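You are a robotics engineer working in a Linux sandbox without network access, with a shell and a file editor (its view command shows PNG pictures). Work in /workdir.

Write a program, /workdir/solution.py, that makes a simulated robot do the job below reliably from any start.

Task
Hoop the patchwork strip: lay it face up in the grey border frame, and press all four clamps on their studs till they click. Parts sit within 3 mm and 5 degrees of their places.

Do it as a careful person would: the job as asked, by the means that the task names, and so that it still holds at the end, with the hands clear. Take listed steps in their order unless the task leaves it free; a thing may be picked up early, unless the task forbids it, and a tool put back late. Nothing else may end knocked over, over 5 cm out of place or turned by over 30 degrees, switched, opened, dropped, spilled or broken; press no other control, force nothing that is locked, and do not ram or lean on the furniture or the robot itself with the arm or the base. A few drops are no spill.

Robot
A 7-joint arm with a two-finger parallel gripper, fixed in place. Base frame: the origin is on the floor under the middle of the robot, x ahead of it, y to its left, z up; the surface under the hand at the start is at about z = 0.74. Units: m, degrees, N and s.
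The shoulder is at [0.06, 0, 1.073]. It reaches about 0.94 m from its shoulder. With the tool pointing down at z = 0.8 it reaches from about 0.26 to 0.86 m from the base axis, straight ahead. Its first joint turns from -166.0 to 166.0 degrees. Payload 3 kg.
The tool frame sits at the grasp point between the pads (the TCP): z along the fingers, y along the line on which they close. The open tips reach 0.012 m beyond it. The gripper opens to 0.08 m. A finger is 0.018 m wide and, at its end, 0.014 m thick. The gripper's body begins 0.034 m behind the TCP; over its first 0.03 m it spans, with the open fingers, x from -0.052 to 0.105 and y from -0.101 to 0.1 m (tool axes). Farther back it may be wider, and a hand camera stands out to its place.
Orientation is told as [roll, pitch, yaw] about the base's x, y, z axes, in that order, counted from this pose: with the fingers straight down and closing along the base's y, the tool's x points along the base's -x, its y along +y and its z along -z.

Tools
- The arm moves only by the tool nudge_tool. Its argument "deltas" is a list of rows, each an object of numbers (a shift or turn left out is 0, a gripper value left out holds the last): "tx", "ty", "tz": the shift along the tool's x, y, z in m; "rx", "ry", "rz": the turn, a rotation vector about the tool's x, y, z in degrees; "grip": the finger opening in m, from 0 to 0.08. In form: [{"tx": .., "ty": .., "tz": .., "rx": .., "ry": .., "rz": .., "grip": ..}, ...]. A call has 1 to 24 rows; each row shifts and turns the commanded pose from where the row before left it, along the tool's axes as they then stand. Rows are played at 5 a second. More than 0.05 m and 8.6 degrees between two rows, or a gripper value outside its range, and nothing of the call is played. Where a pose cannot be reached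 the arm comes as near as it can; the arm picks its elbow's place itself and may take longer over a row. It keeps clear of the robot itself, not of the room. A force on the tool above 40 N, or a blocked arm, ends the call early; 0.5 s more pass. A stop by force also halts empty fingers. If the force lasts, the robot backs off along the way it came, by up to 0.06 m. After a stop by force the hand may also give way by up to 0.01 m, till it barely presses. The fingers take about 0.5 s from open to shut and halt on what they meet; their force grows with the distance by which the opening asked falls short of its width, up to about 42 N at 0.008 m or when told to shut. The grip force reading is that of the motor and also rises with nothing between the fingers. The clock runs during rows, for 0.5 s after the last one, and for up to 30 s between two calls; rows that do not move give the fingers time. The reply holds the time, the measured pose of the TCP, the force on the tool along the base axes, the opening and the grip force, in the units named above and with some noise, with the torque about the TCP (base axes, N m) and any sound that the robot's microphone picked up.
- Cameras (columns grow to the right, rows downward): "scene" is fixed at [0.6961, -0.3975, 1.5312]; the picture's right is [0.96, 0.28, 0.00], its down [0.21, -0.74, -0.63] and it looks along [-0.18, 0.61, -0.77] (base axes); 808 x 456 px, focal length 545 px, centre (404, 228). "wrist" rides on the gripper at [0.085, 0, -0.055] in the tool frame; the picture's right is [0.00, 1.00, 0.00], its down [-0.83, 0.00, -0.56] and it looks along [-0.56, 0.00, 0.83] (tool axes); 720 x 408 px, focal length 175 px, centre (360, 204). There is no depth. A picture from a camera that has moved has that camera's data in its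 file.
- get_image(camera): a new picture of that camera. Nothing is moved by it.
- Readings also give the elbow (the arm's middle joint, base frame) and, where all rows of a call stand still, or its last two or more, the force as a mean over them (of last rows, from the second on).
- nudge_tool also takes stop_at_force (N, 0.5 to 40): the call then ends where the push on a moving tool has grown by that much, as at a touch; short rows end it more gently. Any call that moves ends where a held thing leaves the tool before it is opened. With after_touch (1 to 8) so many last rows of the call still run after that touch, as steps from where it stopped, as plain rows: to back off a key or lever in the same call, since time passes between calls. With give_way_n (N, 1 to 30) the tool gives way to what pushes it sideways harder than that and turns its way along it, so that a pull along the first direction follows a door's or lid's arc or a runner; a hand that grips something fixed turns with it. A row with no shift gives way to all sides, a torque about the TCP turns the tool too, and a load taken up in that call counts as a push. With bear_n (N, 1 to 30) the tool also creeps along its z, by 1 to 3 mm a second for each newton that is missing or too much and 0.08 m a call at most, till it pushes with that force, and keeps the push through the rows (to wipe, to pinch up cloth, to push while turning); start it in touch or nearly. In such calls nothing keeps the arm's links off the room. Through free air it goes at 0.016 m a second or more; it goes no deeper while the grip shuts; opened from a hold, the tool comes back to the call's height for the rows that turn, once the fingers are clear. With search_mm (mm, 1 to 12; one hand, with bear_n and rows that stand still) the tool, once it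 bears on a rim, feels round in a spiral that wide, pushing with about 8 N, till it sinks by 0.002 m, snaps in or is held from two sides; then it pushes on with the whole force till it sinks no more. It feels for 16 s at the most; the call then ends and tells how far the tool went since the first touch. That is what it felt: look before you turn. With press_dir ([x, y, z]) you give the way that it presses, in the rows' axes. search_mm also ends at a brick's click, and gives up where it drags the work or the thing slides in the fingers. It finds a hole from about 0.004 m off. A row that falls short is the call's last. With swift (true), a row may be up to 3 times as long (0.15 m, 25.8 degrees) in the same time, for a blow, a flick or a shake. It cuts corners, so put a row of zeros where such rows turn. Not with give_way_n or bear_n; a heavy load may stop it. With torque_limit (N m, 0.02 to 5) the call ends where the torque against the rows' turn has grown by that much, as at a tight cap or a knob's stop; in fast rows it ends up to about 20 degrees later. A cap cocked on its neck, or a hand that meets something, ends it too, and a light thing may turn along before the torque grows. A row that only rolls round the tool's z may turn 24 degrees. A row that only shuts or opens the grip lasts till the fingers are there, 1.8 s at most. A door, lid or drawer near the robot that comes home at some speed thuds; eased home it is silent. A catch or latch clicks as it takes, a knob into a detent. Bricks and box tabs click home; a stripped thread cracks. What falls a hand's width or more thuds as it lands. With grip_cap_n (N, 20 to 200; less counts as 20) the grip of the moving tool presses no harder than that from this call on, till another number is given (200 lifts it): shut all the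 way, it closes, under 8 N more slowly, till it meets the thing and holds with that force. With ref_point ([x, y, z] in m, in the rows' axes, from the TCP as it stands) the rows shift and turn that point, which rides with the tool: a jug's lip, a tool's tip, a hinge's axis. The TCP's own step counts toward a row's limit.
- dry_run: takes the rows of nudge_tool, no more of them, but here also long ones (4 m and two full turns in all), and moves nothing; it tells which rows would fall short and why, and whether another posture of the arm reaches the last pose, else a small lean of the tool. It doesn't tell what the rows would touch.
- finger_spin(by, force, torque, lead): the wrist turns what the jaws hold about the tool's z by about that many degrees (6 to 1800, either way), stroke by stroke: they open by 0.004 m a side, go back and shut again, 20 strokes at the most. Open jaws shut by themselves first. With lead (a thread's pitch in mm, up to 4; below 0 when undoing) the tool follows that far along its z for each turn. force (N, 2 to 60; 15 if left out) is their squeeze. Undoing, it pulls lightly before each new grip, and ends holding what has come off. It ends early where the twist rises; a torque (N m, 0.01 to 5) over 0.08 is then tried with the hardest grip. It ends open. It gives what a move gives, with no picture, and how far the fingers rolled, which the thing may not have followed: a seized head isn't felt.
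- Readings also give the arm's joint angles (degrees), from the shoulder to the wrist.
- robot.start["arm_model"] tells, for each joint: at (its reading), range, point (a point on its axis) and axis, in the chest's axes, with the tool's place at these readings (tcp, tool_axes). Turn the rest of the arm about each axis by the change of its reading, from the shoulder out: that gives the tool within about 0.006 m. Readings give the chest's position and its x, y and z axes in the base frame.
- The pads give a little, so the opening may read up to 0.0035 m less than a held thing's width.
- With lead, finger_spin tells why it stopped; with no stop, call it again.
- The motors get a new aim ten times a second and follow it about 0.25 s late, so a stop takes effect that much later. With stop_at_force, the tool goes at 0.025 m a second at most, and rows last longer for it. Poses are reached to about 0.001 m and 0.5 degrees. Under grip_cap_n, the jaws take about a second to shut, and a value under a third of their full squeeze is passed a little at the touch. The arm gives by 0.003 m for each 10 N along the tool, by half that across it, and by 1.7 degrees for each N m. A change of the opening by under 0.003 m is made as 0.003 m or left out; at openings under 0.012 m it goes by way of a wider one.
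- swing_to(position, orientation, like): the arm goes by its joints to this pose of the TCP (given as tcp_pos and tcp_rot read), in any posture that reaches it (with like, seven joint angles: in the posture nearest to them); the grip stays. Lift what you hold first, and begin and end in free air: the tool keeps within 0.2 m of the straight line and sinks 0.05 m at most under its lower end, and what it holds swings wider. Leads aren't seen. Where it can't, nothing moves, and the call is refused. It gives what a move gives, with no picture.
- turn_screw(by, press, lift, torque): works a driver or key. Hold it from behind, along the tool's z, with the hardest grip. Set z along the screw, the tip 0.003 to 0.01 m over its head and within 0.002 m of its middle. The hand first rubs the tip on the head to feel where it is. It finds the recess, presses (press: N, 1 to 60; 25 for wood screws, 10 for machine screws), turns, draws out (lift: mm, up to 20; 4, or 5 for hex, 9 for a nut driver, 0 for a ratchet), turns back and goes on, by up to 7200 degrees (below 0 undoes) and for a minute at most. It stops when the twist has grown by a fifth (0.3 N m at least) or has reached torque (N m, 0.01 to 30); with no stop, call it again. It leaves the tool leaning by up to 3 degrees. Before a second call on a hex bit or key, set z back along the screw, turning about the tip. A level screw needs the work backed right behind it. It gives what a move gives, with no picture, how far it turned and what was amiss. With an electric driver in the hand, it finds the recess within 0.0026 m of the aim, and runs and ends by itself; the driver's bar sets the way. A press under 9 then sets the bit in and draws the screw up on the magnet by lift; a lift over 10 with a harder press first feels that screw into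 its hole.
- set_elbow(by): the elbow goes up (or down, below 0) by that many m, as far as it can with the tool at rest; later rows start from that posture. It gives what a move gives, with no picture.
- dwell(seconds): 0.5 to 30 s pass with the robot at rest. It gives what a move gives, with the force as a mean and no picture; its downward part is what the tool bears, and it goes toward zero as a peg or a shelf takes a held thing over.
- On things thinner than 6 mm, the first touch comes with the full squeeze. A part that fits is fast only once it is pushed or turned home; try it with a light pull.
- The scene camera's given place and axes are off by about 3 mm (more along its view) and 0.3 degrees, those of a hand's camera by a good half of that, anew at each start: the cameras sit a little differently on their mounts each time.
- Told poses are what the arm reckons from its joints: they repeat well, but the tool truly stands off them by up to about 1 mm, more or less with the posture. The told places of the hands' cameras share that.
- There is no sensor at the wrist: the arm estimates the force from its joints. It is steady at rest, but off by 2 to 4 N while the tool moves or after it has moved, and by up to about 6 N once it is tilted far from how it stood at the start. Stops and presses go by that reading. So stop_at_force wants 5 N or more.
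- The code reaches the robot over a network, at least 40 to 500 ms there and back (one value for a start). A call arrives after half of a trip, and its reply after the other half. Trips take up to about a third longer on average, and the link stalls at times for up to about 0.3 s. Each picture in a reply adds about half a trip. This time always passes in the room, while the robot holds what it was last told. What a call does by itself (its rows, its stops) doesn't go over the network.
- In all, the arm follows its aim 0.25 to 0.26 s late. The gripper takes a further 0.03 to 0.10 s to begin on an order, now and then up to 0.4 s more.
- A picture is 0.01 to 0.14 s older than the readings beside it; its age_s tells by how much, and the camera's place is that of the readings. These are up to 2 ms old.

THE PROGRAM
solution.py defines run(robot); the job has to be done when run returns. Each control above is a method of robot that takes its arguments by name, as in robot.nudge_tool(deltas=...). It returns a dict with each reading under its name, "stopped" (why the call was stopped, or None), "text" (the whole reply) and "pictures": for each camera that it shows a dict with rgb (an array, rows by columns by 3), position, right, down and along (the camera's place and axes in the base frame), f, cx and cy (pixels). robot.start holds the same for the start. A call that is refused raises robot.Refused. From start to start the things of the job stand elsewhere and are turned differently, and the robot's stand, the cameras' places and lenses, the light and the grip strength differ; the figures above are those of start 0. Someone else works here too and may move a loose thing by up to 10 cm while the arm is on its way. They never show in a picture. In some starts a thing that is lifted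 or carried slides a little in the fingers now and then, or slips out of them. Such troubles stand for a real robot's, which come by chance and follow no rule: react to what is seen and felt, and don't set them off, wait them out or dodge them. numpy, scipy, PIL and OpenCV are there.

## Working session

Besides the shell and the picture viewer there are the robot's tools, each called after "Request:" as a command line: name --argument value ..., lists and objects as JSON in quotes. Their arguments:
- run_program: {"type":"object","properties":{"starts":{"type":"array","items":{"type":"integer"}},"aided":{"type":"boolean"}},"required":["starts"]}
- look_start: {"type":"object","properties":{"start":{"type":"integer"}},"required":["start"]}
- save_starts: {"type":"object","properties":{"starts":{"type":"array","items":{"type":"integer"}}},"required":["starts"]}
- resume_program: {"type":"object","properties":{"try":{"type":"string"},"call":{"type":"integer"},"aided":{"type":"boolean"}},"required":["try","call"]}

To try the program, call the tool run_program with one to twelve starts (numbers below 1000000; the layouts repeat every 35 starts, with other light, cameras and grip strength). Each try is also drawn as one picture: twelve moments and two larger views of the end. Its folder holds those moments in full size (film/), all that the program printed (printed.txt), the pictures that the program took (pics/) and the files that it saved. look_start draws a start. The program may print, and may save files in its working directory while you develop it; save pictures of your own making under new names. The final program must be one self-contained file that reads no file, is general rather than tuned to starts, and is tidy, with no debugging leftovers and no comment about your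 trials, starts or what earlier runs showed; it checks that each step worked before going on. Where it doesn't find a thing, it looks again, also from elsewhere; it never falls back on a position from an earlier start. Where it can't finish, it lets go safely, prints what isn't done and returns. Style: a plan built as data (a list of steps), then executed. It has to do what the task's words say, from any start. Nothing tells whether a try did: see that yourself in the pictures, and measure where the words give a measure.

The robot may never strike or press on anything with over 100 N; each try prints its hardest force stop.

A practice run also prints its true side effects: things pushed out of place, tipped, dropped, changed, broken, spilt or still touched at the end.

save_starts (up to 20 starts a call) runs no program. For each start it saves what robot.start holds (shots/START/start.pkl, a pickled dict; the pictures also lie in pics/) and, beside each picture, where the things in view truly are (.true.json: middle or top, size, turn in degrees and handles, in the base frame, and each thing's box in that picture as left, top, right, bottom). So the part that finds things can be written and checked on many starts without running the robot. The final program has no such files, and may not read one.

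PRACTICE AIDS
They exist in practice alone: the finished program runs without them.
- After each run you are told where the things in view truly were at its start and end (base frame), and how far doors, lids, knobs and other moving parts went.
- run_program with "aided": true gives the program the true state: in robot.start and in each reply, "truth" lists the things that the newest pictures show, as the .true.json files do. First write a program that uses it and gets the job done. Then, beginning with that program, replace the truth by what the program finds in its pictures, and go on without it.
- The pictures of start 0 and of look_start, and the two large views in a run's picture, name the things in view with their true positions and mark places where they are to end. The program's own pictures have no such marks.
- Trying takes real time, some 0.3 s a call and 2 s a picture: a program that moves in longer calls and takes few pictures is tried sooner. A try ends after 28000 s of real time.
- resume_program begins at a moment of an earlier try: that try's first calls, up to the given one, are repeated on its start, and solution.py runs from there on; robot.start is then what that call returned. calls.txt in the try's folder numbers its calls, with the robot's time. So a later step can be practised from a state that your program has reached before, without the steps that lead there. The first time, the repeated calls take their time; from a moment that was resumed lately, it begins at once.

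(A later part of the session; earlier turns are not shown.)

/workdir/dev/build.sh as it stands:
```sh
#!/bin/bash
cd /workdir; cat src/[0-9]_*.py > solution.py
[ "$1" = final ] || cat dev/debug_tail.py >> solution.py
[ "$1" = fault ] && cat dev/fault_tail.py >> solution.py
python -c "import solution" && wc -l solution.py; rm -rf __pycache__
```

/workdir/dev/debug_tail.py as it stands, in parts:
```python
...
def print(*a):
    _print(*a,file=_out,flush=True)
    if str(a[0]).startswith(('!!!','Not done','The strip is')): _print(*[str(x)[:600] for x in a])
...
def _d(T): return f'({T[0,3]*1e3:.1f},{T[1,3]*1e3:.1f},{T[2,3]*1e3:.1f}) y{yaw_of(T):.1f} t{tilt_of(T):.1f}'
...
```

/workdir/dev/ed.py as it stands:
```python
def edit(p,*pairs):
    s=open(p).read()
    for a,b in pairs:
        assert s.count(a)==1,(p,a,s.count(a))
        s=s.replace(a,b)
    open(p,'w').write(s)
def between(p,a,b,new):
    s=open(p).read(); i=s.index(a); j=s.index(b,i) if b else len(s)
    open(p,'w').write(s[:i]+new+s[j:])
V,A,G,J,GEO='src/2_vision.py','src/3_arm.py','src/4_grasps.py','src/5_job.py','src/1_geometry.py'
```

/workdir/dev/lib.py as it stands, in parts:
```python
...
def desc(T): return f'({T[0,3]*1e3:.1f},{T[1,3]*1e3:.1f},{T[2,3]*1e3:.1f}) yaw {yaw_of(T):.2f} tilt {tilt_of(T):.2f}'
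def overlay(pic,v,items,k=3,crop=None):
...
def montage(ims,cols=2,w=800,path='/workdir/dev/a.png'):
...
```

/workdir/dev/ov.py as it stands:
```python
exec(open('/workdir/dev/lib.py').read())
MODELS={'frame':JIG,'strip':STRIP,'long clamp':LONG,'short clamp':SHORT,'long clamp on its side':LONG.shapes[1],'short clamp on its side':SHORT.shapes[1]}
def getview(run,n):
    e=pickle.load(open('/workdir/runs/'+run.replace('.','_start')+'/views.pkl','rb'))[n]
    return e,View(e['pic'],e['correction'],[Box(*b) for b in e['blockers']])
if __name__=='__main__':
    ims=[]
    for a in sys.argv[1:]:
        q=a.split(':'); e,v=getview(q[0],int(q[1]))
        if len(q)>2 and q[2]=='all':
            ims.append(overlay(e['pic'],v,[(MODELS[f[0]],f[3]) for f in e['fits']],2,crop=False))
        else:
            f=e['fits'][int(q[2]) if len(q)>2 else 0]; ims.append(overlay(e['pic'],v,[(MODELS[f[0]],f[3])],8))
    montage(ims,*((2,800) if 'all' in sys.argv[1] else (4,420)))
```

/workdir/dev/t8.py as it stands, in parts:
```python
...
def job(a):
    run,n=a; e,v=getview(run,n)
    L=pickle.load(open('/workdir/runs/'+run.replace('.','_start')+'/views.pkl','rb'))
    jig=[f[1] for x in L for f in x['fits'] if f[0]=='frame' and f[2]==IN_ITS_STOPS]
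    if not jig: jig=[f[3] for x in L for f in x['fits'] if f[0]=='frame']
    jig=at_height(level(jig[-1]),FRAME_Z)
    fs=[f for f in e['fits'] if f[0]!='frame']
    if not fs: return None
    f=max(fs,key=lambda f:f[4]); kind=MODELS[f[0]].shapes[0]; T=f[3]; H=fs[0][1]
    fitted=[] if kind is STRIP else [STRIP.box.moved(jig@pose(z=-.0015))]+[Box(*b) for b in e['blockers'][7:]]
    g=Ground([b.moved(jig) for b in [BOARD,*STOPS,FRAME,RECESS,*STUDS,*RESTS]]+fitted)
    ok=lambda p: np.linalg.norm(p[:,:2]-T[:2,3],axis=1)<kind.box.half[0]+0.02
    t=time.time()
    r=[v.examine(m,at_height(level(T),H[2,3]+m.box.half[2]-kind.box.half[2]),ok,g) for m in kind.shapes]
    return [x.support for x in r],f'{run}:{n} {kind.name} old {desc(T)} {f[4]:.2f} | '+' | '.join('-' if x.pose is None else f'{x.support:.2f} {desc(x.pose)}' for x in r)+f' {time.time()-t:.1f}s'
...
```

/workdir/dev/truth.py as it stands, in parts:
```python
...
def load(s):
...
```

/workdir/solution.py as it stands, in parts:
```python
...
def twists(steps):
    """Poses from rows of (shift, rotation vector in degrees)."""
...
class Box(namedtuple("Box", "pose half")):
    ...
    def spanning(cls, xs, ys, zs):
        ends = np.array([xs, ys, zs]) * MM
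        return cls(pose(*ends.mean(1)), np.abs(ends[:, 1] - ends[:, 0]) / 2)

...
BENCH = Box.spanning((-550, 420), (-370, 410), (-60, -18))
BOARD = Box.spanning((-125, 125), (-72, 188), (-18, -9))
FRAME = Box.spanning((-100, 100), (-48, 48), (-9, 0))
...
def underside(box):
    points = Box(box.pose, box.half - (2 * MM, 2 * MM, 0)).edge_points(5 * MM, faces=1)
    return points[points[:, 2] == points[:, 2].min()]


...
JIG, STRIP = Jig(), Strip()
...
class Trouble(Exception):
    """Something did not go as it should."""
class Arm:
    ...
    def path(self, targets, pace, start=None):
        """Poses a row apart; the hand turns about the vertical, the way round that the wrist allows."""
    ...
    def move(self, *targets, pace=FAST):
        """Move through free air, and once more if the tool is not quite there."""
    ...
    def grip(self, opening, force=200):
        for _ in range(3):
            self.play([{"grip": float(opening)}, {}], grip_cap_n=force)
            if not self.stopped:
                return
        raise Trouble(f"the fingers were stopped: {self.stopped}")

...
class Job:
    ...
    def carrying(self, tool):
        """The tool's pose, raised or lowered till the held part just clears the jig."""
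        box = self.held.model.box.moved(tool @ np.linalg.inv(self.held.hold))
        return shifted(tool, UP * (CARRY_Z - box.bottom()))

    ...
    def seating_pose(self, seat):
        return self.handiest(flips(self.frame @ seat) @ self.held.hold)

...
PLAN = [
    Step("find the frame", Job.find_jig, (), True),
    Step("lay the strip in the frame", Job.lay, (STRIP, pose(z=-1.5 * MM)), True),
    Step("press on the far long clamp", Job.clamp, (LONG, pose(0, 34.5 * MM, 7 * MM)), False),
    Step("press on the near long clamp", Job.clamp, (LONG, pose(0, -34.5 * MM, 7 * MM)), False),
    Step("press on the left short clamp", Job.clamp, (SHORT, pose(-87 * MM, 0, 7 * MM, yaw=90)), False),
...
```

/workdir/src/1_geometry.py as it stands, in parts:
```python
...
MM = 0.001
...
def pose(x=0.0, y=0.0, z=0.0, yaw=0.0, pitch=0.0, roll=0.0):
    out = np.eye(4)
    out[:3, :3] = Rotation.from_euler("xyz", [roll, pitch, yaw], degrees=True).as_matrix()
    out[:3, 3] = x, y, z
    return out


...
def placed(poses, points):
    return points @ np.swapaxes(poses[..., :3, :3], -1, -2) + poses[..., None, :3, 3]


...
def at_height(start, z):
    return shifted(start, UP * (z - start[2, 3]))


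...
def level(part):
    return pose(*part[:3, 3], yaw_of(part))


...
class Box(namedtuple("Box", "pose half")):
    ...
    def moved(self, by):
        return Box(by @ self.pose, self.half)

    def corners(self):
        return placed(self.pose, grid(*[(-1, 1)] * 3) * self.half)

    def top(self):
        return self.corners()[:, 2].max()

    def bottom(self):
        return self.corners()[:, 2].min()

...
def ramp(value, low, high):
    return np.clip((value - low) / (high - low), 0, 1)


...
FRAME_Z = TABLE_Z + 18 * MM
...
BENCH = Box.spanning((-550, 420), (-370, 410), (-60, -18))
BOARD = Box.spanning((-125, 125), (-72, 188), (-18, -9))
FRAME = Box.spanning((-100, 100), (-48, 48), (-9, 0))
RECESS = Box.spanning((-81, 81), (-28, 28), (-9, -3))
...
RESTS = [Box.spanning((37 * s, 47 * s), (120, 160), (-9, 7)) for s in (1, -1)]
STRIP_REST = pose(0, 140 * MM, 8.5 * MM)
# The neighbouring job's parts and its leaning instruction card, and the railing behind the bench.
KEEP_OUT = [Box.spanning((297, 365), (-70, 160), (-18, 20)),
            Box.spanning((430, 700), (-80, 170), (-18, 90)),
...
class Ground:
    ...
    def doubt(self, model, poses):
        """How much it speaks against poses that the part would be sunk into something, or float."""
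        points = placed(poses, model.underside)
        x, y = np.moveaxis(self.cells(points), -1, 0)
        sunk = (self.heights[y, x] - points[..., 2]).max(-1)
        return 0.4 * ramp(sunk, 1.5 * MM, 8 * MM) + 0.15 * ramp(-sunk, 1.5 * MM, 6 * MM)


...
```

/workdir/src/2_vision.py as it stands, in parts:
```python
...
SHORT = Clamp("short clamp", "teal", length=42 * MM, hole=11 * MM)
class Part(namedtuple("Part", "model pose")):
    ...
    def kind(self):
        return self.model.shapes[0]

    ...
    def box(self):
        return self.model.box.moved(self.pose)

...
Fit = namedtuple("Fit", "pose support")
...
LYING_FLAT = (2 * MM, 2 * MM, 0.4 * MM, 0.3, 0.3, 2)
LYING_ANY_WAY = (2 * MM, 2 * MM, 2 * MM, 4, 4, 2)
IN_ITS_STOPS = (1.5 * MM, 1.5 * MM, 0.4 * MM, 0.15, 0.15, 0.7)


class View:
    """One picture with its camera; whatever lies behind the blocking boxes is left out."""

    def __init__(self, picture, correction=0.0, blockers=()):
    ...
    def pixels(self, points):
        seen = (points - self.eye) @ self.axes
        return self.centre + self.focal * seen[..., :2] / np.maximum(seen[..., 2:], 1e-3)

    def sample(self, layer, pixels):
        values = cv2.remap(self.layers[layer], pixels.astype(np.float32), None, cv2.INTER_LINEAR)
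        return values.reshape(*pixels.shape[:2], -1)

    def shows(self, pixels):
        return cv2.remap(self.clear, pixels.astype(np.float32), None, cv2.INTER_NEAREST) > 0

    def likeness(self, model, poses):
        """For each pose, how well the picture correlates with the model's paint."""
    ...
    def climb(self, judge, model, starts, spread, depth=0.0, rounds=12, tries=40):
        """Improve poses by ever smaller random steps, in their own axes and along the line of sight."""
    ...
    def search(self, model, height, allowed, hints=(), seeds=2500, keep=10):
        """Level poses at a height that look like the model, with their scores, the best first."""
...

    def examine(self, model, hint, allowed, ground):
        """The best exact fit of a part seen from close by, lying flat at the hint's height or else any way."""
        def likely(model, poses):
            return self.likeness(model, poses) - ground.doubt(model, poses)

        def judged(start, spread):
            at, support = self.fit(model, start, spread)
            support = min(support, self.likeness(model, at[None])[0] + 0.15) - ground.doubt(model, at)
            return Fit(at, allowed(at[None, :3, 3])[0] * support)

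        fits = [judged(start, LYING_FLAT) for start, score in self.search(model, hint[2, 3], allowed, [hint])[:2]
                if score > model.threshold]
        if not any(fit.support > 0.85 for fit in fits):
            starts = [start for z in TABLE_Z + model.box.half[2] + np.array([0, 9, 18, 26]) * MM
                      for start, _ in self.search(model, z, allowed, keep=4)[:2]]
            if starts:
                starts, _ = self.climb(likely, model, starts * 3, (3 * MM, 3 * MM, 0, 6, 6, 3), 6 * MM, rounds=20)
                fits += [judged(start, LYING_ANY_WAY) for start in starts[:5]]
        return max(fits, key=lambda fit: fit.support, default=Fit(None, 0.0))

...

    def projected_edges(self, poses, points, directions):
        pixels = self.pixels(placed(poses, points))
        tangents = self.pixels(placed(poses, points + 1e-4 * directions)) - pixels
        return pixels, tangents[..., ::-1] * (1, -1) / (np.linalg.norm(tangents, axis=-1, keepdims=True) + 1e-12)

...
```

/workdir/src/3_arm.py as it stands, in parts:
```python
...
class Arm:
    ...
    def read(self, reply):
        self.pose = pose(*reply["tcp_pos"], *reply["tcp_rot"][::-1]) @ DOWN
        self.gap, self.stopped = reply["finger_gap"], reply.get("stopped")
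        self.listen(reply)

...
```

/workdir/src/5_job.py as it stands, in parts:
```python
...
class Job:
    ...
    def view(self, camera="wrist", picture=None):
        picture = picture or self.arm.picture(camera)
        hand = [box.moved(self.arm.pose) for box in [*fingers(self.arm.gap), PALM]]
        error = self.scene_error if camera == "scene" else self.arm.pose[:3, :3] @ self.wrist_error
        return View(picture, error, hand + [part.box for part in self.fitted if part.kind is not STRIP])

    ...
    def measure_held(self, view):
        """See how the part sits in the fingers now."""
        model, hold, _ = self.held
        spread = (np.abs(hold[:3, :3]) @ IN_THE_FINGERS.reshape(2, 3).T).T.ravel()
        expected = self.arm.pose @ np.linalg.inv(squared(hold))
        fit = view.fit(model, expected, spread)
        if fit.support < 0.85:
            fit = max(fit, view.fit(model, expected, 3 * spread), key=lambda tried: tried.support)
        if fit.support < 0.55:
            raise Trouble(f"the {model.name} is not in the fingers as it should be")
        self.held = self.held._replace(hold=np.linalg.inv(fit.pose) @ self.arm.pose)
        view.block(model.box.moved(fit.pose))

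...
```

```bash
cd /workdir; cat > /tmp/e4.py <<'EOF'
exec(open('dev/ed.py').read())
edit(GEO,("0.15 * ramp(-sunk, 1.5 * MM, 6 * MM)","0.25 * ramp(-sunk, 1.5 * MM, 10 * MM)"),
("STRIP_REST = pose(0, 140 * MM, 8.5 * MM)\n","STRIP_REST = pose(0, 140 * MM, 8.5 * MM)\nFLOORS = [FRAME_Z + box.top() for box in (BENCH, BOARD, RECESS, FRAME, RESTS[0])]\n"))
between(V,"    def examine(self","    def projected_edges",'''    def examine(self, model, expected, allowed, ground):
        """The best exact fit of a part seen from close by: lying flat on one of the floors, or else any way."""
        def likely(model, poses):
            return self.likeness(model, poses) - ground.doubt(model, poses)

        def judged(start, spread):
            at, support = self.fit(model, start, spread)
            support = min(support, self.likeness(model, at[None])[0] + 0.15) - ground.doubt(model, at)
            return Fit(at, allowed(at[None, :3, 3])[0] * support)

        fits, starts = [Fit(None, 0.0)], []
        for floor in sorted(FLOORS, key=lambda floor: abs(floor - expected.box.bottom())):
            hint = at_height(level(expected.pose), floor + model.box.half[2])
            for start, score in self.search(model, hint[2, 3], allowed, [hint])[:2]:
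                starts.append(start)
                if score - ground.doubt(model, start) > model.threshold:
                    fits.append(judged(start, LYING_FLAT))
            if strongest(fits).support > 0.85:
                return strongest(fits)
        if starts:
            starts, _ = self.climb(likely, model, starts * 3, (3 * MM, 3 * MM, 0, 6, 6, 3), 6 * MM, rounds=20)
        return strongest(fits + [judged(start, LYING_ANY_WAY) for start in starts[:5]])

    def locate(self, expected, allowed, ground):
        """The part that is expected about there, in the shape that fits best; or None."""
        found, needed = None, 0.68
        for model in sorted(expected.model.shapes, key=lambda shape: shape is not expected.model):
            if needed < 0.9:
                fit = self.examine(model, expected, allowed, ground)
                if fit.support > needed:
                    found, needed = Part(model, fit.pose), fit.support
        return found

''')
edit(V,("""IN_ITS_STOPS = (1.5 * MM, 1.5 * MM, 0.4 * MM, 0.15, 0.15, 0.7)
""","""IN_ITS_STOPS = (1.5 * MM, 1.5 * MM, 0.4 * MM, 0.15, 0.15, 0.7)


def strongest(fits):
    return max(fits, key=lambda fit: fit.support)
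"""))
edit(J,("max(fit, view.fit(model, expected, 3 * spread), key=lambda tried: tried.support)","strongest([fit, view.fit(model, expected, 3 * spread)])"))
edit('dev/t8.py',("v.examine(m,at_height(level(T),H[2,3]+m.box.half[2]-kind.box.half[2]),ok,g)","v.examine(m,Part(kind,at_height(level(T),H[2,3])),ok,g)"))
EOF
python /tmp/e4.py; dev/build.sh; export OMP_NUM_THREADS=1; time python dev/t8.py 015_start62 | sed 's/old.*[0-9] | \(.*|.*\)/\1/' | cut -c1-170 | sed -n '2,4p;7,30p'; time python dev/t8.py 013 014 | cut -c1-220
```

```text
1372 solution.py
015.62:6 strip old (624.0,185.6,763.0) yaw 89.93 tilt 13.01 1.00 | 1.00 (624.0,185.6,763.1) yaw 89.93 tilt 13.04 2.8s
015.62:7 strip old (613.0,182.2,761.8) yaw 90.08 tilt 0.88 0.95 | 0.97 (613.8,183.8,759.9) yaw 90.31 tilt 1.03 0.7s
015.62:8 strip old (614.4,183.8,759.8) yaw 90.47 tilt 0.96 0.99 | 0.98 (614.4,184.4,758.8) yaw 90.48 tilt 0.44 0.3s
015.62:14 long clamp 0.97 (646.8,185.8,766.2) yaw 89.43 tilt 2.38 | 0.39 (648.8,178.1,788.4) yaw -92.59 tilt 20.14 5.9s
015.62:17 long clamp 0.99 (614.8,382.2,746.8) yaw 176.62 tilt 0.07 | 0.74 (626.5,383.1,771.3) yaw -6.01 tilt 20.66 2.7s
015.62:19 long clamp 0.50 (618.6,212.8,771.9) yaw -68.45 tilt 10.27 | 0.70 (602.6,239.5,768.9) yaw 112.28 tilt 0.48 4.7s
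015.62:20 long clamp 0.51 (606.6,240.3,771.8) yaw -67.34 tilt 40.93 | 0.93 (601.3,238.0,768.6) yaw 112.22 tilt 11.12 5.6s
015.62:21 long clamp 0.47 (585.2,264.2,777.2) yaw 124.53 tilt 18.50 | 0.80 (598.2,237.6,774.8) yaw -76.57 tilt 9.68 4.6s
015.62:22 long clamp 0.60 (594.3,265.8,768.9) yaw -67.17 tilt 36.58 | 0.80 (602.5,239.0,768.7) yaw -67.59 tilt 0.11 5.5s
015.62:23 long clamp 0.57 (605.3,238.6,772.7) yaw -66.26 tilt 26.48 | 0.88 (602.4,238.9,768.6) yaw -67.57 tilt 0.32 3.3s
015.62:24 long clamp 0.78 (602.7,239.8,770.3) yaw -64.42 tilt 19.99 | 0.90 (603.1,239.4,768.9) yaw 112.29 tilt 0.32 3.2s
015.62:25 long clamp 0.37 (600.6,240.5,764.8) yaw -64.87 tilt 0.10 | 0.80 (602.3,239.3,768.8) yaw 112.00 tilt 0.76 5.5s
015.62:26 long clamp 0.60 (601.7,235.5,764.2) yaw -67.40 tilt 20.03 | 0.87 (602.7,239.0,768.8) yaw 112.47 tilt 0.28 3.4s
015.62:27 long clamp 0.74 (597.9,240.6,774.9) yaw 115.68 tilt 18.60 | 0.86 (603.0,239.7,768.8) yaw -67.82 tilt 0.30 3.7s
015.62:28 long clamp 0.55 (606.5,241.3,772.9) yaw -67.53 tilt 29.18 | 0.81 (602.7,239.0,768.7) yaw 112.36 tilt 0.50 4.8s
015.62:29 long clamp 0.57 (604.7,239.3,771.4) yaw 114.07 tilt 27.70 | 0.88 (602.7,238.8,768.4) yaw 112.38 tilt 0.33 4.1s
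015.62:30 long clamp 0.77 (601.5,239.2,771.5) yaw 115.96 tilt 19.52 | 0.86 (603.0,239.4,768.8) yaw -67.73 tilt 0.31 3.3s
015.62:31 long clamp 0.37 (601.1,240.5,764.8) yaw -64.68 tilt 0.11 | 0.85 (602.5,239.3,768.9) yaw -67.77 tilt 0.94 5.9s
015.62:32 long clamp 0.53 (605.7,241.5,771.8) yaw -67.59 tilt 3.90 | 0.89 (603.2,237.8,766.5) yaw -67.68 tilt 0.03 3.3s
015.62:33 long clamp 0.52 (606.7,241.0,772.7) yaw 112.81 tilt 24.38 | 0.82 (603.1,238.8,769.4) yaw -67.90 tilt 1.22 5.2s
015.62:34 long clamp 0.56 (599.3,237.2,772.7) yaw -60.27 tilt 18.85 | 0.82 (603.4,239.6,768.9) yaw -69.05 tilt 2.62 5.5s
015.62:35 short clamp 0.90 (617.8,29.9,746.8) yaw 13.63 tilt 0.05 | 0.55 (618.1,30.0,747.1) yaw 13.52 tilt 25.40 1.4s
015.62:37 short clamp 0.93 (608.5,180.2,762.5) yaw -1.21 tilt 0.08 | 0.78 (634.5,184.1,785.2) yaw -2.11 tilt 3.73 1.9s
015.62:38 short clamp 0.92 (609.0,180.7,762.3) yaw -0.49 tilt 0.16 | 0.82 (631.3,177.3,783.1) yaw 0.16 tilt 3.86 1.7s
015.62:39 short clamp 0.93 (609.4,181.0,762.6) yaw -0.68 tilt 0.17 | 0.87 (639.4,178.4,791.2) yaw -3.28 tilt 30.76 1.6s
015.62:40 short clamp 0.92 (608.8,180.7,762.4) yaw 179.34 tilt 0.20 | 0.79 (628.7,177.5,782.9) yaw -179.61 tilt 14.08 1.6s
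015.62:41 short clamp 0.91 (609.1,181.1,762.3) yaw -0.71 tilt 0.15 | 0.79 (632.3,177.7,784.5) yaw 179.72 tilt 7.86 1.5s
013.38:19 short clamp old (602.3,224.2,746.7) yaw -176.57 tilt 0.03 0.86 | 0.87 (602.3,224.3,746.7) yaw -176.37 tilt 0.04 | 0.82 (602.2,222.7,752.1) yaw 1.08 tilt 32.61 1.4s
013.41:27 short clamp old (846.3,107.8,748.5) yaw -51.61 tilt 2.19 0.84 | 0.82 (848.7,106.8,746.7) yaw -52.24 tilt 0.20 | 0.42 (835.5,114.0,754.8) yaw 131.49 tilt 15.00 2.6s
013.41:29 short clamp old (841.7,110.3,753.4) yaw 129.13 tilt 7.98 0.70 | 0.64 (847.5,107.6,748.0) yaw 128.11 tilt 1.41 | 0.57 (823.2,127.8,760.4) yaw -24.42 tilt 42.71 2.7s
013.41:31 short clamp old (848.6,106.6,746.9) yaw 128.40 tilt 1.00 0.87 | 0.76 (849.1,106.3,746.3) yaw 128.16 tilt 0.83 | 0.39 (840.8,110.7,753.5) yaw 127.65 tilt 26.97 2.6s
013.41:33 short clamp old (849.2,106.8,746.5) yaw 128.36 tilt 3.33 0.84 | 0.64 (848.6,107.9,747.8) yaw -50.43 tilt 7.30 | 0.43 (837.7,112.3,762.8) yaw 133.97 tilt 33.80 2.6s
014.50:24 short clamp old (546.9,301.8,746.6) yaw -30.33 tilt 0.17 0.90 | 0.89 (546.9,301.8,746.6) yaw -30.33 tilt 0.16 | 0.63 (549.2,306.1,750.0) yaw -28.93 tilt 6.16 1.4s
014.52:19 short clamp old (819.6,163.5,746.8) yaw 54.06 tilt 0.13 0.95 | 0.65 (818.2,162.1,749.1) yaw -126.04 tilt 2.73 | 0.68 (809.5,155.9,757.8) yaw 54.83 tilt 10.61 2.6s
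145
real	0m57.080s
user	1m43.696s
sys	0m7.878s

real	2m27.011s
user	4m22.612s
sys	0m23.860s
```

```bash
cd /workdir; grep -n 'pic19 \|pic20 ' runs/014_start52/log.txt | cut -c1-200; cat > dev/t9.py <<'EOF'
exec(open('/workdir/dev/ov.py').read().split("if __name__")[0])
ims=[]
for run,n in (('014.52',19),('013.38',19),('013.41',29),('013.41',33)):
    e,v=getview(run,n); f=max(e['fits'],key=lambda f:f[4]); T=f[3]; m=SHORT
    ok=lambda p: np.linalg.norm(p[:,:2]-T[:2,3],axis=1)<0.04
    print(run,n,desc(T),'like',v.likeness(m,T[None]))
    for s,sc in v.search(m,.747,ok,[at_height(level(T),.747)])[:2]:
        r=v.fit(m,s,LYING_FLAT); print('  ',desc(s),round(sc,2),'->',desc(r.pose),round(r.support,2),v.likeness(m,r.pose[None]))
    ims.append(overlay(e['pic'],v,[(m,T)],10))
    im=cv2.cvtColor((v.layers['teal']*255).astype(np.uint8),cv2.COLOR_GRAY2RGB); ims.append(overlay({'rgb':im},v,[(m,T)],10))
montage(ims,4,400)
EOF
python dev/t9.py
```

```text
140:   pic19 search short clamp 0.91(819.7,163.1,747.0) y54.5 t0.0 0.50(815.7,154.6,747.0) y92.5 t0.0 0.46(806.8,161.4,747.0) y142.5 t0.0
141:   pic19 search short clamp 0.91(819.4,163.2,747.0) y52.8 t0.0 0.46(818.3,177.4,747.0) y140.8 t0.0 0.45(821.1,151.5,747.0) y-36.0 t0.0
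142:   pic19 approach/measure/examine/judged short clamp (819.6,163.5,746.8) y54.1 t0.1 sup 0.95 moved [0.3, 0.1, -0.2, 0.0, 0.1, 1.2]
148:   pic20 clamp/bring/pick/measure_held short clamp (820.3,164.5,784.6) y54.3 t0.2 sup 1.00 moved [1.1, 0.3, -0.2, 0.1, -0.0, 0.4]
014.52 19 (819.6,163.5,746.8) yaw 54.06 tilt 0.13 like [0.9]
   (819.7,163.0,747.0) yaw 54.44 tilt 0.00 0.91 -> (819.6,163.5,746.8) yaw 54.12 tilt 0.13 0.95 [0.901]
   (806.8,161.5,747.0) yaw -37.57 tilt 0.00 0.46 -> (805.7,161.3,746.9) yaw -36.58 tilt 0.01 0.32 [0.433]
013.38 19 (602.3,224.2,746.7) yaw -176.57 tilt 0.03 like [0.868]
   (602.2,224.5,747.0) yaw -173.55 tilt 0.00 0.89 -> (602.3,224.3,746.7) yaw -176.37 tilt 0.04 0.87 [0.867]
013.41 29 (841.7,110.3,753.4) yaw 129.13 tilt 7.98 like [0.445]
   (848.2,108.7,747.0) yaw 128.56 tilt 0.00 0.54 -> (848.7,106.7,746.7) yaw 128.23 tilt 0.16 0.84 [0.483]
   (828.9,118.3,747.0) yaw -147.54 tilt 0.00 0.47 -> (834.2,119.8,747.0) yaw -148.66 tilt 0.02 0.21 [0.327]
013.41 33 (849.2,106.8,746.5) yaw 128.36 tilt 3.33 like [0.453]
   (848.4,108.4,747.0) yaw 127.47 tilt 0.00 0.52 -> (848.8,106.7,746.7) yaw 127.95 tilt 0.11 0.84 [0.481]
   (832.7,120.0,747.0) yaw -164.48 tilt 0.00 0.46 -> (831.1,113.1,747.0) yaw -166.64 tilt 0.01 0.24 [0.115]
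```

View /workdir/dev/a.png

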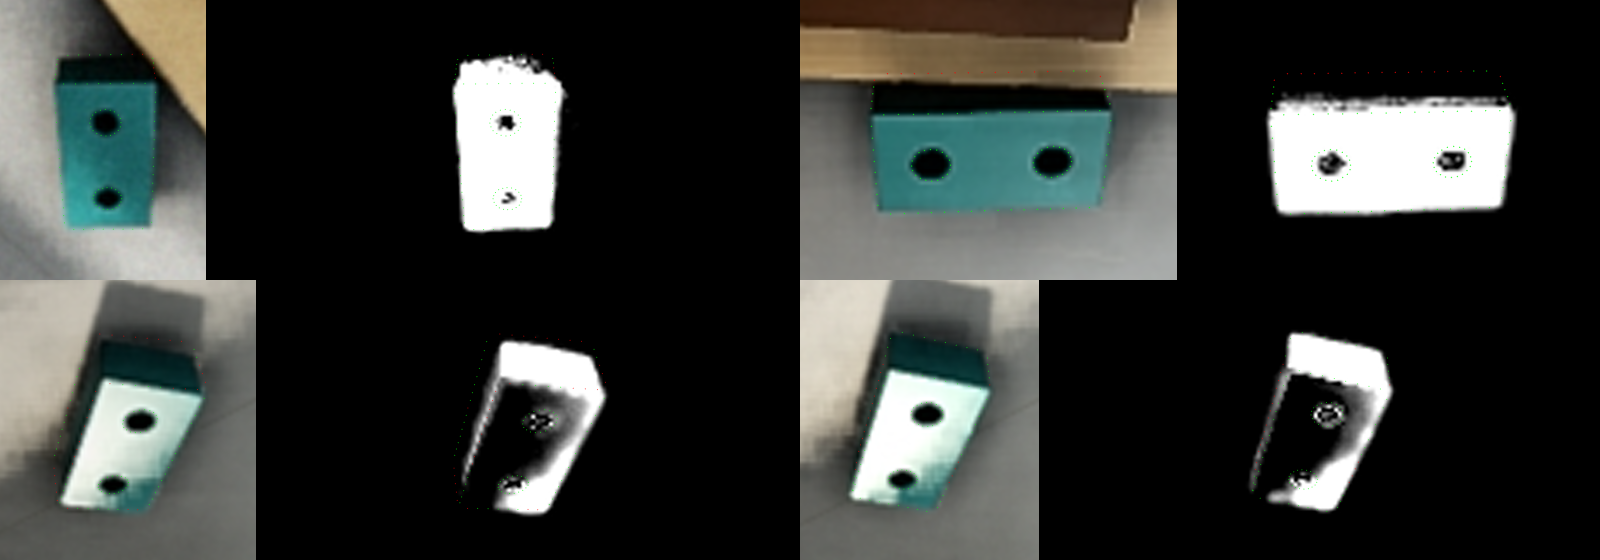

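```bash
cd /workdir; cat > dev/t9.py <<'EOF'
exec(open('/workdir/dev/ov.py').read().split("if __name__")[0])
for run,n in (('014.52',19),('013.38',19)):
    e,v=getview(run,n); f=max(e['fits'],key=lambda f:f[4]); T=f[3]; m=SHORT
    L=pickle.load(open('/workdir/runs/'+run.replace('.','_start')+'/views.pkl','rb'))
    jig=[f[1] for x in L for f in x['fits'] if f[0]=='frame' and f[2]==IN_ITS_STOPS][-1]
    print(desc(jig)); print(placed(np.linalg.inv(jig),m.box.moved(T).corners())[::2]*1e3)
EOF
python dev/t9.py; cat dev/truth.py | head -20; python - <<'EOF'
import json
d=json.load(open('/workdir/shots/17/pics/000_scene.true.json')) if False else None
import glob; f=glob.glob('/workdir/shots/17/**/*scene*.true.json',recursive=True); print(f); print(open(f[0]).read()[:1500])
EOF
```

```text
(613.0,187.8,758.0) yaw -89.98 tilt 0.00
[[ 47.876 203.147 -18.133]
 [ 34.959 185.339 -18.133]
 [ 13.879 227.808 -18.225]
 [  0.961 210.    -18.225]]
(612.4,86.8,758.0) yaw -90.30 tilt 0.00
[[-149.759    9.486  -18.285]
 [-127.805   10.916  -18.276]
 [-147.028  -32.425  -18.28 ]
 [-125.075  -30.995  -18.271]]
import pickle,json,numpy as np
def load(s):
    d=pickle.load(open(f'/workdir/shots/{s}/start.pkl','rb'))
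    th={}
    for c in ('scene','wrist'):
        for t in json.load(open(f'/workdir/shots/{s}/pics/000_{c}.true.json'))['things']:
            th[(t['name'],tuple(t['centre']))]=t
    out={'strip':[],'long':[],'short':[]}
    def P(c,yaw):
        T=np.eye(4);a=np.radians(yaw);T[:2,:2]=[[np.cos(a),-np.sin(a)],[np.sin(a),np.cos(a)]];T[:3,3]=c;return T
    for t in th.values():
        if 'strip' in t['name']: out['strip'].append(P(t['centre'][:2]+[0.7665],t['yaw']))
        if 'long frame' in t['name']: out['long'].append(P(t['centre'],t['yaw']))
        if 'short frame' in t['name']: out['short'].append(P(t['centre'],t['yaw']+90))
    J=out['strip'][0].copy(); J[:3,3]-=0.14*J[:3,1]; J[2,3]=0.758; out['jig']=J
    return d,out
['/workdir/shots/17/pics/000_scene.true.json']
{"time_s": 0.0, "things": [{"name": "patchwork strip", "centre": [0.753, 0.187, 0.766], "size": [0.16, 0.055, 0.003], "yaw": -90.0, "tilt": 0, "foot_top_z": [0.765, 0.768], "box": [199, 176, 267, 260]}, {"name": "long frame clamp", "centre": [0.682, 0.37, 0.747], "size": [0.12, 0.022, 0.014], "yaw": 59.0, "tilt": 0, "foot_top_z": [0.74, 0.754], "box": [196, 298, 271, 363]}, {"name": "long frame clamp", "centre": [0.409, 0.119, 0.747], "size": [0.12, 0.022, 0.014], "yaw": -52.0, "tilt": 0, "foot_top_z": [0.74, 0.754], "box": [425, 199, 469, 262]}, {"name": "short frame clamp", "centre": [0.517, 0.383, 0.747], "size": [0.022, 0.042, 0.014], "yaw": -49.0, "tilt": 0, "foot_top_z": [0.74, 0.754], "box": [321, 349, 354, 377]}, {"name": "short frame clamp", "centre": [0.82, 0.163, 0.747], "size": [0.022, 0.042, 0.014], "yaw": -36.0, "tilt": 0, "foot_top_z": [0.74, 0.754], "box": [190, 192, 219, 217]}, {"name": "border frame", "centre": [0.613, 0.187, 0.758], "size": [0.2, 0.096, 0.017], "yaw": -90.0, "tilt":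 0, "foot_top_z": [0.749, 0.766], "box": [267, 184, 360, 297]}, {"name": "thumb nut", "centre": [0.58, -0.143, 0.762], "size": [0.024, 0.024, 0.012], "yaw": -90.0, "tilt": 0, "foot_top_z": [0.756, 0.768], "box": [379, 90, 393, 103]}, {"name": "number ring", "centre": [0.632, -0.143, 0.76], "size": [0.035, 0.035, 0.009], "yaw": -90.0, "tilt": 0, "foot_top_z": [0.756, 0.765], "box": [350, 84, 370, 101]}, {"name": "tension spring", "centre": [0.684, -0.143, 0.766], "size": [0.017, 0
```

```bash
cd /workdir; cat > dev/t9.py <<'EOF'
exec(open('/workdir/dev/ov.py').read().split("if __name__")[0])
for run in ('014.52','013.38','014.55','014.58'):
    L=pickle.load(open('/workdir/runs/'+run.replace('.','_start')+'/views.pkl','rb'))
    jig=[f[1] for x in L for f in x['fits'] if f[0]=='frame' and f[2]==IN_ITS_STOPS][-1]
    res={k:[] for k in range(4)}
    for n,e in enumerate(L):
        if e['pic']['f']>300: continue
        e,v=getview(run,n); eye=placed(np.linalg.inv(jig),v.eye[None])[0]*1e3
        for k,(ax,val,rng) in enumerate(((1,188,(-100,100)),(1,-72,(-100,100)),(0,125,(-50,160)),(0,-125,(-50,160)))):
            if (eye[ax]-val)*np.sign(val)>-10: continue   # top edge is the silhouette
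            off=np.arange(-8,8.1,.25); al=np.linspace(*rng,40)
            P=np.zeros((40,len(off),3)); P[...,ax]=val+off; P[...,1-ax]=al[:,None]; P[...,2]=-9
            px=v.pixels(placed(jig,P*1e-3)); sh=v.shows(px).all(1)&(np.linalg.norm(P[:,0]-eye,axis=1)<260)
            if sh.sum()<10: continue
            prof=v.sample('light',px)[sh].mean(0); d=np.linalg.norm(np.diff(prof,axis=0),axis=1); w=np.maximum(d-.6*d.max(),0)
            res[k].append(round(val+(w*(off[:-1]+.125)).sum()/w.sum(),1))
    print(run,[(np.median(r) if r else None,len(r)) for r in res.values()])
EOF
python dev/t9.py
```

```text
014.52 [(np.float64(183.1), 14), (np.float64(-71.2), 9), (np.float64(124.3), 5), (np.float64(-124.15), 12)]
013.38 [(np.float64(184.55), 10), (np.float64(-71.15), 10), (np.float64(124.95), 4), (np.float64(-123.55000000000001), 8)]
014.55 [(np.float64(183.0), 9), (np.float64(-70.75), 10), (np.float64(124.55), 4), (np.float64(-124.1), 5)]
014.58 [(np.float64(184.3), 15), (np.float64(-71.19999999999999), 10), (np.float64(124.0), 12), (np.float64(-123.6), 5)]
```

```bash
cd /workdir; cat > /tmp/e5.py <<'EOF'
exec(open('dev/ed.py').read())
edit(GEO,("BOARD = Box.spanning((-125, 125), (-72, 188), (-18, -9))","BOARD = Box.spanning((-124, 124), (-71, 184), (-18, -9))"))
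edit(V,("box.half - (2 * MM, 2 * MM, 0)","box.half - (3 * MM, 3 * MM, 0)"),("if score - ground.doubt(model, start) > model.threshold:","if score > model.threshold and ground.doubt(model, start) < 0.04:"))
EOF
python /tmp/e5.py
cat > dev/fault_tail.py <<'EOF'

# ======== practice only: deliberate drops ========
_lu=Job.line_up; _F={}
MODE='@MODE@'
def _line_up(self,seat):
    if 'rng' not in _F: _F['rng']=np.random.default_rng(int(np.asarray(self.robot.start['pictures']['scene']['rgb'],np.int64).sum()))
    rng=_F['rng']; key=seat.tobytes(); strip=self.held.model is STRIP
    if key not in _F:
        _F[key]=1
        if (strip and MODE in('strip','all')) or (not strip and MODE in('clamps','all') and rng.random()<0.8):
            way=self.arm.path([self.carrying(self.seating_pose(seat))],3*MM)
            k=1+int(len(way)*(0.12+0.88*rng.random() if strip else 0.45+0.55*rng.random()))
            end=way[min(k,len(way))-1]
            if strip: end=end@twists([rng.normal()*.004,0,0,0,rng.normal()*3,rng.normal()*1.5])[0]
            self.arm.move(end)
            self.arm.grip(self.held.width+0.012)
            raise Trouble('INJECTED drop of '+self.held.model.name+' at '+_d(np.linalg.inv(self.jig)@self.arm.pose))
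    return _lu(self,seat)
Job.line_up=_line_up
if MODE=='strip': PLAN[2:-1]=[]
_run2=run
def run(robot):
    _F.clear(); _run2(robot)
EOF
cat > dev/build.sh <<'EOF'
#!/bin/bash
cd /workdir; cat src/[0-9]_*.py > solution.py
[ "$1" = final ] || cat dev/debug_tail.py >> solution.py
[ "$1" = fault ] && sed "s/@MODE@/$2/" dev/fault_tail.py >> solution.py
python -c "import solution" && wc -l solution.py; rm -rf __pycache__
EOF
dev/build.sh fault strip
```

```text
1395 solution.py
```

Request:
run_program --starts '[59,60,61,62,63,64]'

```text
start 59: the program ran to its end; ended at 143 s after 68 calls; force stops 0; side effects: none; picture: runs/016_start59/film.png
truly, at the start (base frame, m): patchwork strip middle [0.803, 0.287, 0.766], turned -90.0 degrees; long frame clamp middle [0.518, 0.399, 0.747], turned 168.0 degrees; long frame clamp middle [0.497, 0.125, 0.747], turned -171.0 degrees; short frame clamp middle [0.57, 0.303, 0.747], turned 160.0 degrees; short frame clamp middle [0.801, 0.098, 0.747], turned -101.0 degrees; border frame middle [0.663, 0.287, 0.758], turned -90.0 degrees
truly, at the end (base frame, m): patchwork strip middle [0.664, 0.288, 0.756], turned -90.0 degrees; long frame clamp middle [0.518, 0.399, 0.747], turned 168.0 degrees; long frame clamp middle [0.497, 0.125, 0.747], turned -171.0 degrees; short frame clamp middle [0.57, 0.303, 0.747], turned 160.0 degrees; short frame clamp middle [0.801, 0.098, 0.747], turned -101.0 degrees; border frame middle [0.663, 0.287, 0.758], turned -90.0 degrees; number ring middle [0.682, -0.043, 0.76], turned -90.0 degrees; thumb nut middle [0.63, -0.043, 0.762], turned -90.0 degrees; tension spring middle [0.734, -0.043, 0.766], turned -90.0 degrees; parts board middle [0.708,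 -0.043, 0.752], turned 0.0 degrees; spring cup middle [0.786, -0.043, 0.76], turned -90.0 degrees
!!!!! 29.4 INJECTED drop of strip at (22.2,59.5,30.9) y4.0 t1.9
!!! clicks 0 pops 0 searches 0 smooth 0 aside 1 drag 2 tip-press 0 topple 0
The strip is hooped.

start 60: the program ran to its end; ended at 100 s after 55 calls; force stops 0; side effects: none; picture: runs/016_start60/film.png
truly, at the start (base frame, m): patchwork strip middle [0.803, 0.287, 0.766], turned -90.0 degrees; long frame clamp middle [0.572, 0.463, 0.747], turned -166.0 degrees; long frame clamp middle [0.559, 0.118, 0.747], turned -41.0 degrees; short frame clamp middle [0.553, 0.37, 0.747], turned 5.0 degrees; short frame clamp middle [0.903, 0.146, 0.747], turned 97.0 degrees; border frame middle [0.663, 0.287, 0.758], turned -90.0 degrees; thumb nut middle [0.63, -0.043, 0.762], turned -90.0 degrees; number ring middle [0.682, -0.043, 0.76], turned -90.0 degrees; parts board middle [0.708, -0.043, 0.752], turned 0.0 degrees; tension spring middle [0.734, -0.043, 0.766], turned -90.0 degrees
truly, at the end (base frame, m): patchwork strip middle [0.664, 0.289, 0.756], turned -90.0 degrees; long frame clamp middle [0.572, 0.463, 0.747], turned -166.0 degrees; long frame clamp middle [0.559, 0.118, 0.747], turned -41.0 degrees; short frame clamp middle [0.553, 0.37, 0.747], turned 5.0 degrees; short frame clamp middle [0.903, 0.146, 0.747], turned 97.0 degrees; border frame middle [0.663, 0.288, 0.758], turned -90.0 degrees; tension spring middle [0.734, -0.043, 0.766], turned -90.0 degrees; parts board middle [0.708, -0.043, 0.752], turned 0.0 degrees; spring cup middle [0.786, -0.043, 0.76], turned -90.0 degrees
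!!!!! 26.5 INJECTED drop of strip at (15.0,11.6,29.9) y2.4 t6.0
!!!!! 76.6 the strip is not down in the frame
!!! clicks 0 pops 0 searches 0 smooth 4 aside 0 drag 0 tip-press 0 topple 0
The strip is hooped.

start 61: the program ran to its end; ended at 80 s after 44 calls; force stops 0; side effects: none; picture: runs/016_start61/film.png
truly, at the start (base frame, m): patchwork strip middle [0.753, 0.087, 0.766], turned -90.0 degrees; long frame clamp middle [0.493, 0.202, 0.747], turned 78.0 degrees; long frame clamp middle [0.506, 0.022, 0.747], turned 78.0 degrees; short frame clamp middle [0.791, 0.298, 0.747], turned -74.0 degrees; short frame clamp middle [0.472, -0.173, 0.747], turned 171.0 degrees; thumb nut middle [0.58, -0.243, 0.762], turned -90.0 degrees; border frame middle [0.613, 0.087, 0.758], turned -90.0 degrees; number ring middle [0.632, -0.243, 0.76], turned -90.0 degrees; parts board middle [0.658, -0.243, 0.752], turned 0.0 degrees; tension spring middle [0.684, -0.243, 0.766], turned -90.0 degrees
truly, at the end (base frame, m): patchwork strip middle [0.613, 0.087, 0.756], turned -90.0 degrees; long frame clamp middle [0.493, 0.202, 0.747], turned 78.0 degrees; long frame clamp middle [0.506, 0.022, 0.747], turned 78.0 degrees; short frame clamp middle [0.791, 0.298, 0.747], turned -74.0 degrees; short frame clamp middle [0.472, -0.173, 0.747], turned 171.0 degrees; border frame middle [0.613, 0.087, 0.758], turned -90.0 degrees; number ring middle [0.632, -0.243, 0.76], turned -90.0 degrees; thumb nut middle [0.58, -0.243, 0.762], turned -90.0 degrees; tension spring middle [0.684, -0.243, 0.766], turned -90.0 degrees; parts board middle [0.658, -0.243, 0.752], turned 0.0 degrees; spring cup middle [0.736, -0.243, 0.76], turned -90.0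 degrees
!!!!! 24.7 INJECTED drop of strip at (3.2,109.8,30.4) y-179.0 t0.1
!!! clicks 0 pops 0 searches 0 smooth 0 aside 0 drag 1 tip-press 0 topple 0
The strip is hooped.

start 62: the program ran to its end; ended at 225 s after 122 calls; force stops 0; side effects: none; picture: runs/016_start62/film.png
truly, at the start (base frame, m): patchwork strip middle [0.753, 0.187, 0.766], turned -90.0 degrees; long frame clamp middle [0.615, 0.383, 0.747], turned -3.0 degrees; long frame clamp middle [0.475, 0.115, 0.747], turned -46.0 degrees; short frame clamp middle [0.543, 0.485, 0.747], turned -8.0 degrees; short frame clamp middle [0.618, 0.031, 0.747], turned 104.0 degrees; thumb nut middle [0.58, -0.143, 0.762], turned -90.0 degrees; number ring middle [0.632, -0.143, 0.76], turned -90.0 degrees; parts board middle [0.658, -0.143, 0.752], turned 0.0 degrees; tension spring middle [0.684, -0.143, 0.766], turned -90.0 degrees; tensioner block middle [0.648, -0.283, 0.788], turned -90.0 degrees; spring cup middle [0.736, -0.143, 0.76], turned -90.0 degrees; scrap tray middle [0.598, -0.433, 0.749], turned -90.0 degrees; rusty disc middle [0.758, -0.293, 0.742], turned -90.0 degrees; border frame middle [0.613, 0.187, 0.758], turned -90.0 degrees; spare disc holder middle [0.718, -0.423, 0.752], turned -90.0 degrees
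truly, at the end (base frame, m): patchwork strip middle [0.613, 0.188, 0.756], turned -90.0 degrees; long frame clamp middle [0.615, 0.383, 0.747], turned -3.0 degrees; long frame clamp middle [0.475, 0.115, 0.747], turned -46.0 degrees; short frame clamp middle [0.543, 0.485, 0.747], turned -8.0 degrees; short frame clamp middle [0.618, 0.031, 0.747], turned 104.0 degrees; border frame middle [0.613, 0.188, 0.758], turned -90.0 degrees; number ring middle [0.632, -0.143, 0.76], turned -90.0 degrees; thumb nut middle [0.58, -0.143, 0.762], turned -90.0 degrees; tension spring middle [0.684, -0.143, 0.766], turned -90.0 degrees; parts board middle [0.658, -0.143, 0.752], turned 0.0 degrees; spring cup middle [0.736, -0.143, 0.76], turned -90.0 degrees
!!!!! 26.9 INJECTED drop of strip at (-1.2,107.5,30.6) y-1.7 t1.1
!!!!! 75.3 the arm was stopped: stopped in row 5: the held thing left the tool; the commanded pose is now the measured one
!!!!! 126.5 the strip is not down in the frame
!!!!! 175.5 the strip is not down in the frame
!!! clicks 0 pops 0 searches 0 smooth 9 aside 0 drag 1 tip-press 0 topple 0
The strip is hooped.

start 63: the program ran to its end; ended at 129 s after 67 calls; force stops 0; side effects: none; picture: runs/016_start63/film.png
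truly, at the start (base frame, m): patchwork strip middle [0.753, 0.087, 0.766], turned -90.0 degrees; long frame clamp middle [0.567, 0.336, 0.747], turned -172.0 degrees; long frame clamp middle [0.58, -0.066, 0.747], turned -167.0 degrees; short frame clamp middle [0.468, 0.114, 0.747], turned 74.0 degrees; short frame clamp middle [0.834, 0.059, 0.747], turned 164.0 degrees
truly, at the end (base frame, m): patchwork strip middle [0.614, 0.089, 0.756], turned -90.0 degrees; long frame clamp middle [0.567, 0.336, 0.747], turned -172.0 degrees; long frame clamp middle [0.58, -0.066, 0.747], turned -167.0 degrees; short frame clamp middle [0.468, 0.114, 0.747], turned 74.0 degrees; short frame clamp middle [0.834, 0.059, 0.747], turned 164.0 degrees; border frame middle [0.614, 0.088, 0.758], turned -90.0 degrees; parts board middle [0.658, -0.243, 0.752], turned 0.0 degrees
!!!!! 28.5 INJECTED drop of strip at (-5.5,20.2,30.1) y178.8 t0.3
!!!!! 90.6 the strip is not down in the frame
!!! clicks 0 pops 0 searches 0 smooth 5 aside 0 drag 0 tip-press 0 topple 0
The strip is hooped.

start 64: the program ran to its end; ended at 104 s after 64 calls; force stops 0; side effects: none; picture: runs/016_start64/film.png
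truly, at the start (base frame, m): patchwork strip middle [0.753, 0.187, 0.766], turned -90.0 degrees; long frame clamp middle [0.633, 0.409, 0.747], turned -66.0 degrees; long frame clamp middle [0.444, 0.283, 0.747], turned 82.0 degrees; short frame clamp middle [0.514, 0.288, 0.747], turned -45.0 degrees; short frame clamp middle [0.589, 0.028, 0.747], turned -38.0 degrees; border frame middle [0.613, 0.187, 0.758], turned -90.0 degrees
truly, at the end (base frame, m): patchwork strip middle [0.614, 0.189, 0.756], turned -90.0 degrees; long frame clamp middle [0.633, 0.409, 0.747], turned -66.0 degrees; long frame clamp middle [0.444, 0.283, 0.747], turned 82.0 degrees; short frame clamp middle [0.514, 0.288, 0.747], turned -45.0 degrees; short frame clamp middle [0.589, 0.028, 0.747], turned -38.0 degrees; border frame middle [0.614, 0.188, 0.758], turned -90.0 degrees; number ring middle [0.632, -0.143, 0.76], turned -90.0 degrees; thumb nut middle [0.58, -0.143, 0.762], turned -90.0 degrees; tension spring middle [0.684, -0.143, 0.766], turned -90.0 degrees; parts board middle [0.658, -0.143, 0.752], turned 0.0 degrees; spring cup middle [0.736, -0.143, 0.76], turned -90.0 degrees
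!!!!! 24.0 INJECTED drop of strip at (-1.8,32.4,30.3) y-0.6 t0.3
!!!!! 71.0 the strip is not down in the frame
!!! clicks 0 pops 0 searches 0 smooth 5 aside 0 drag 0 tip-press 0 topple 0
The strip is hooped.
```

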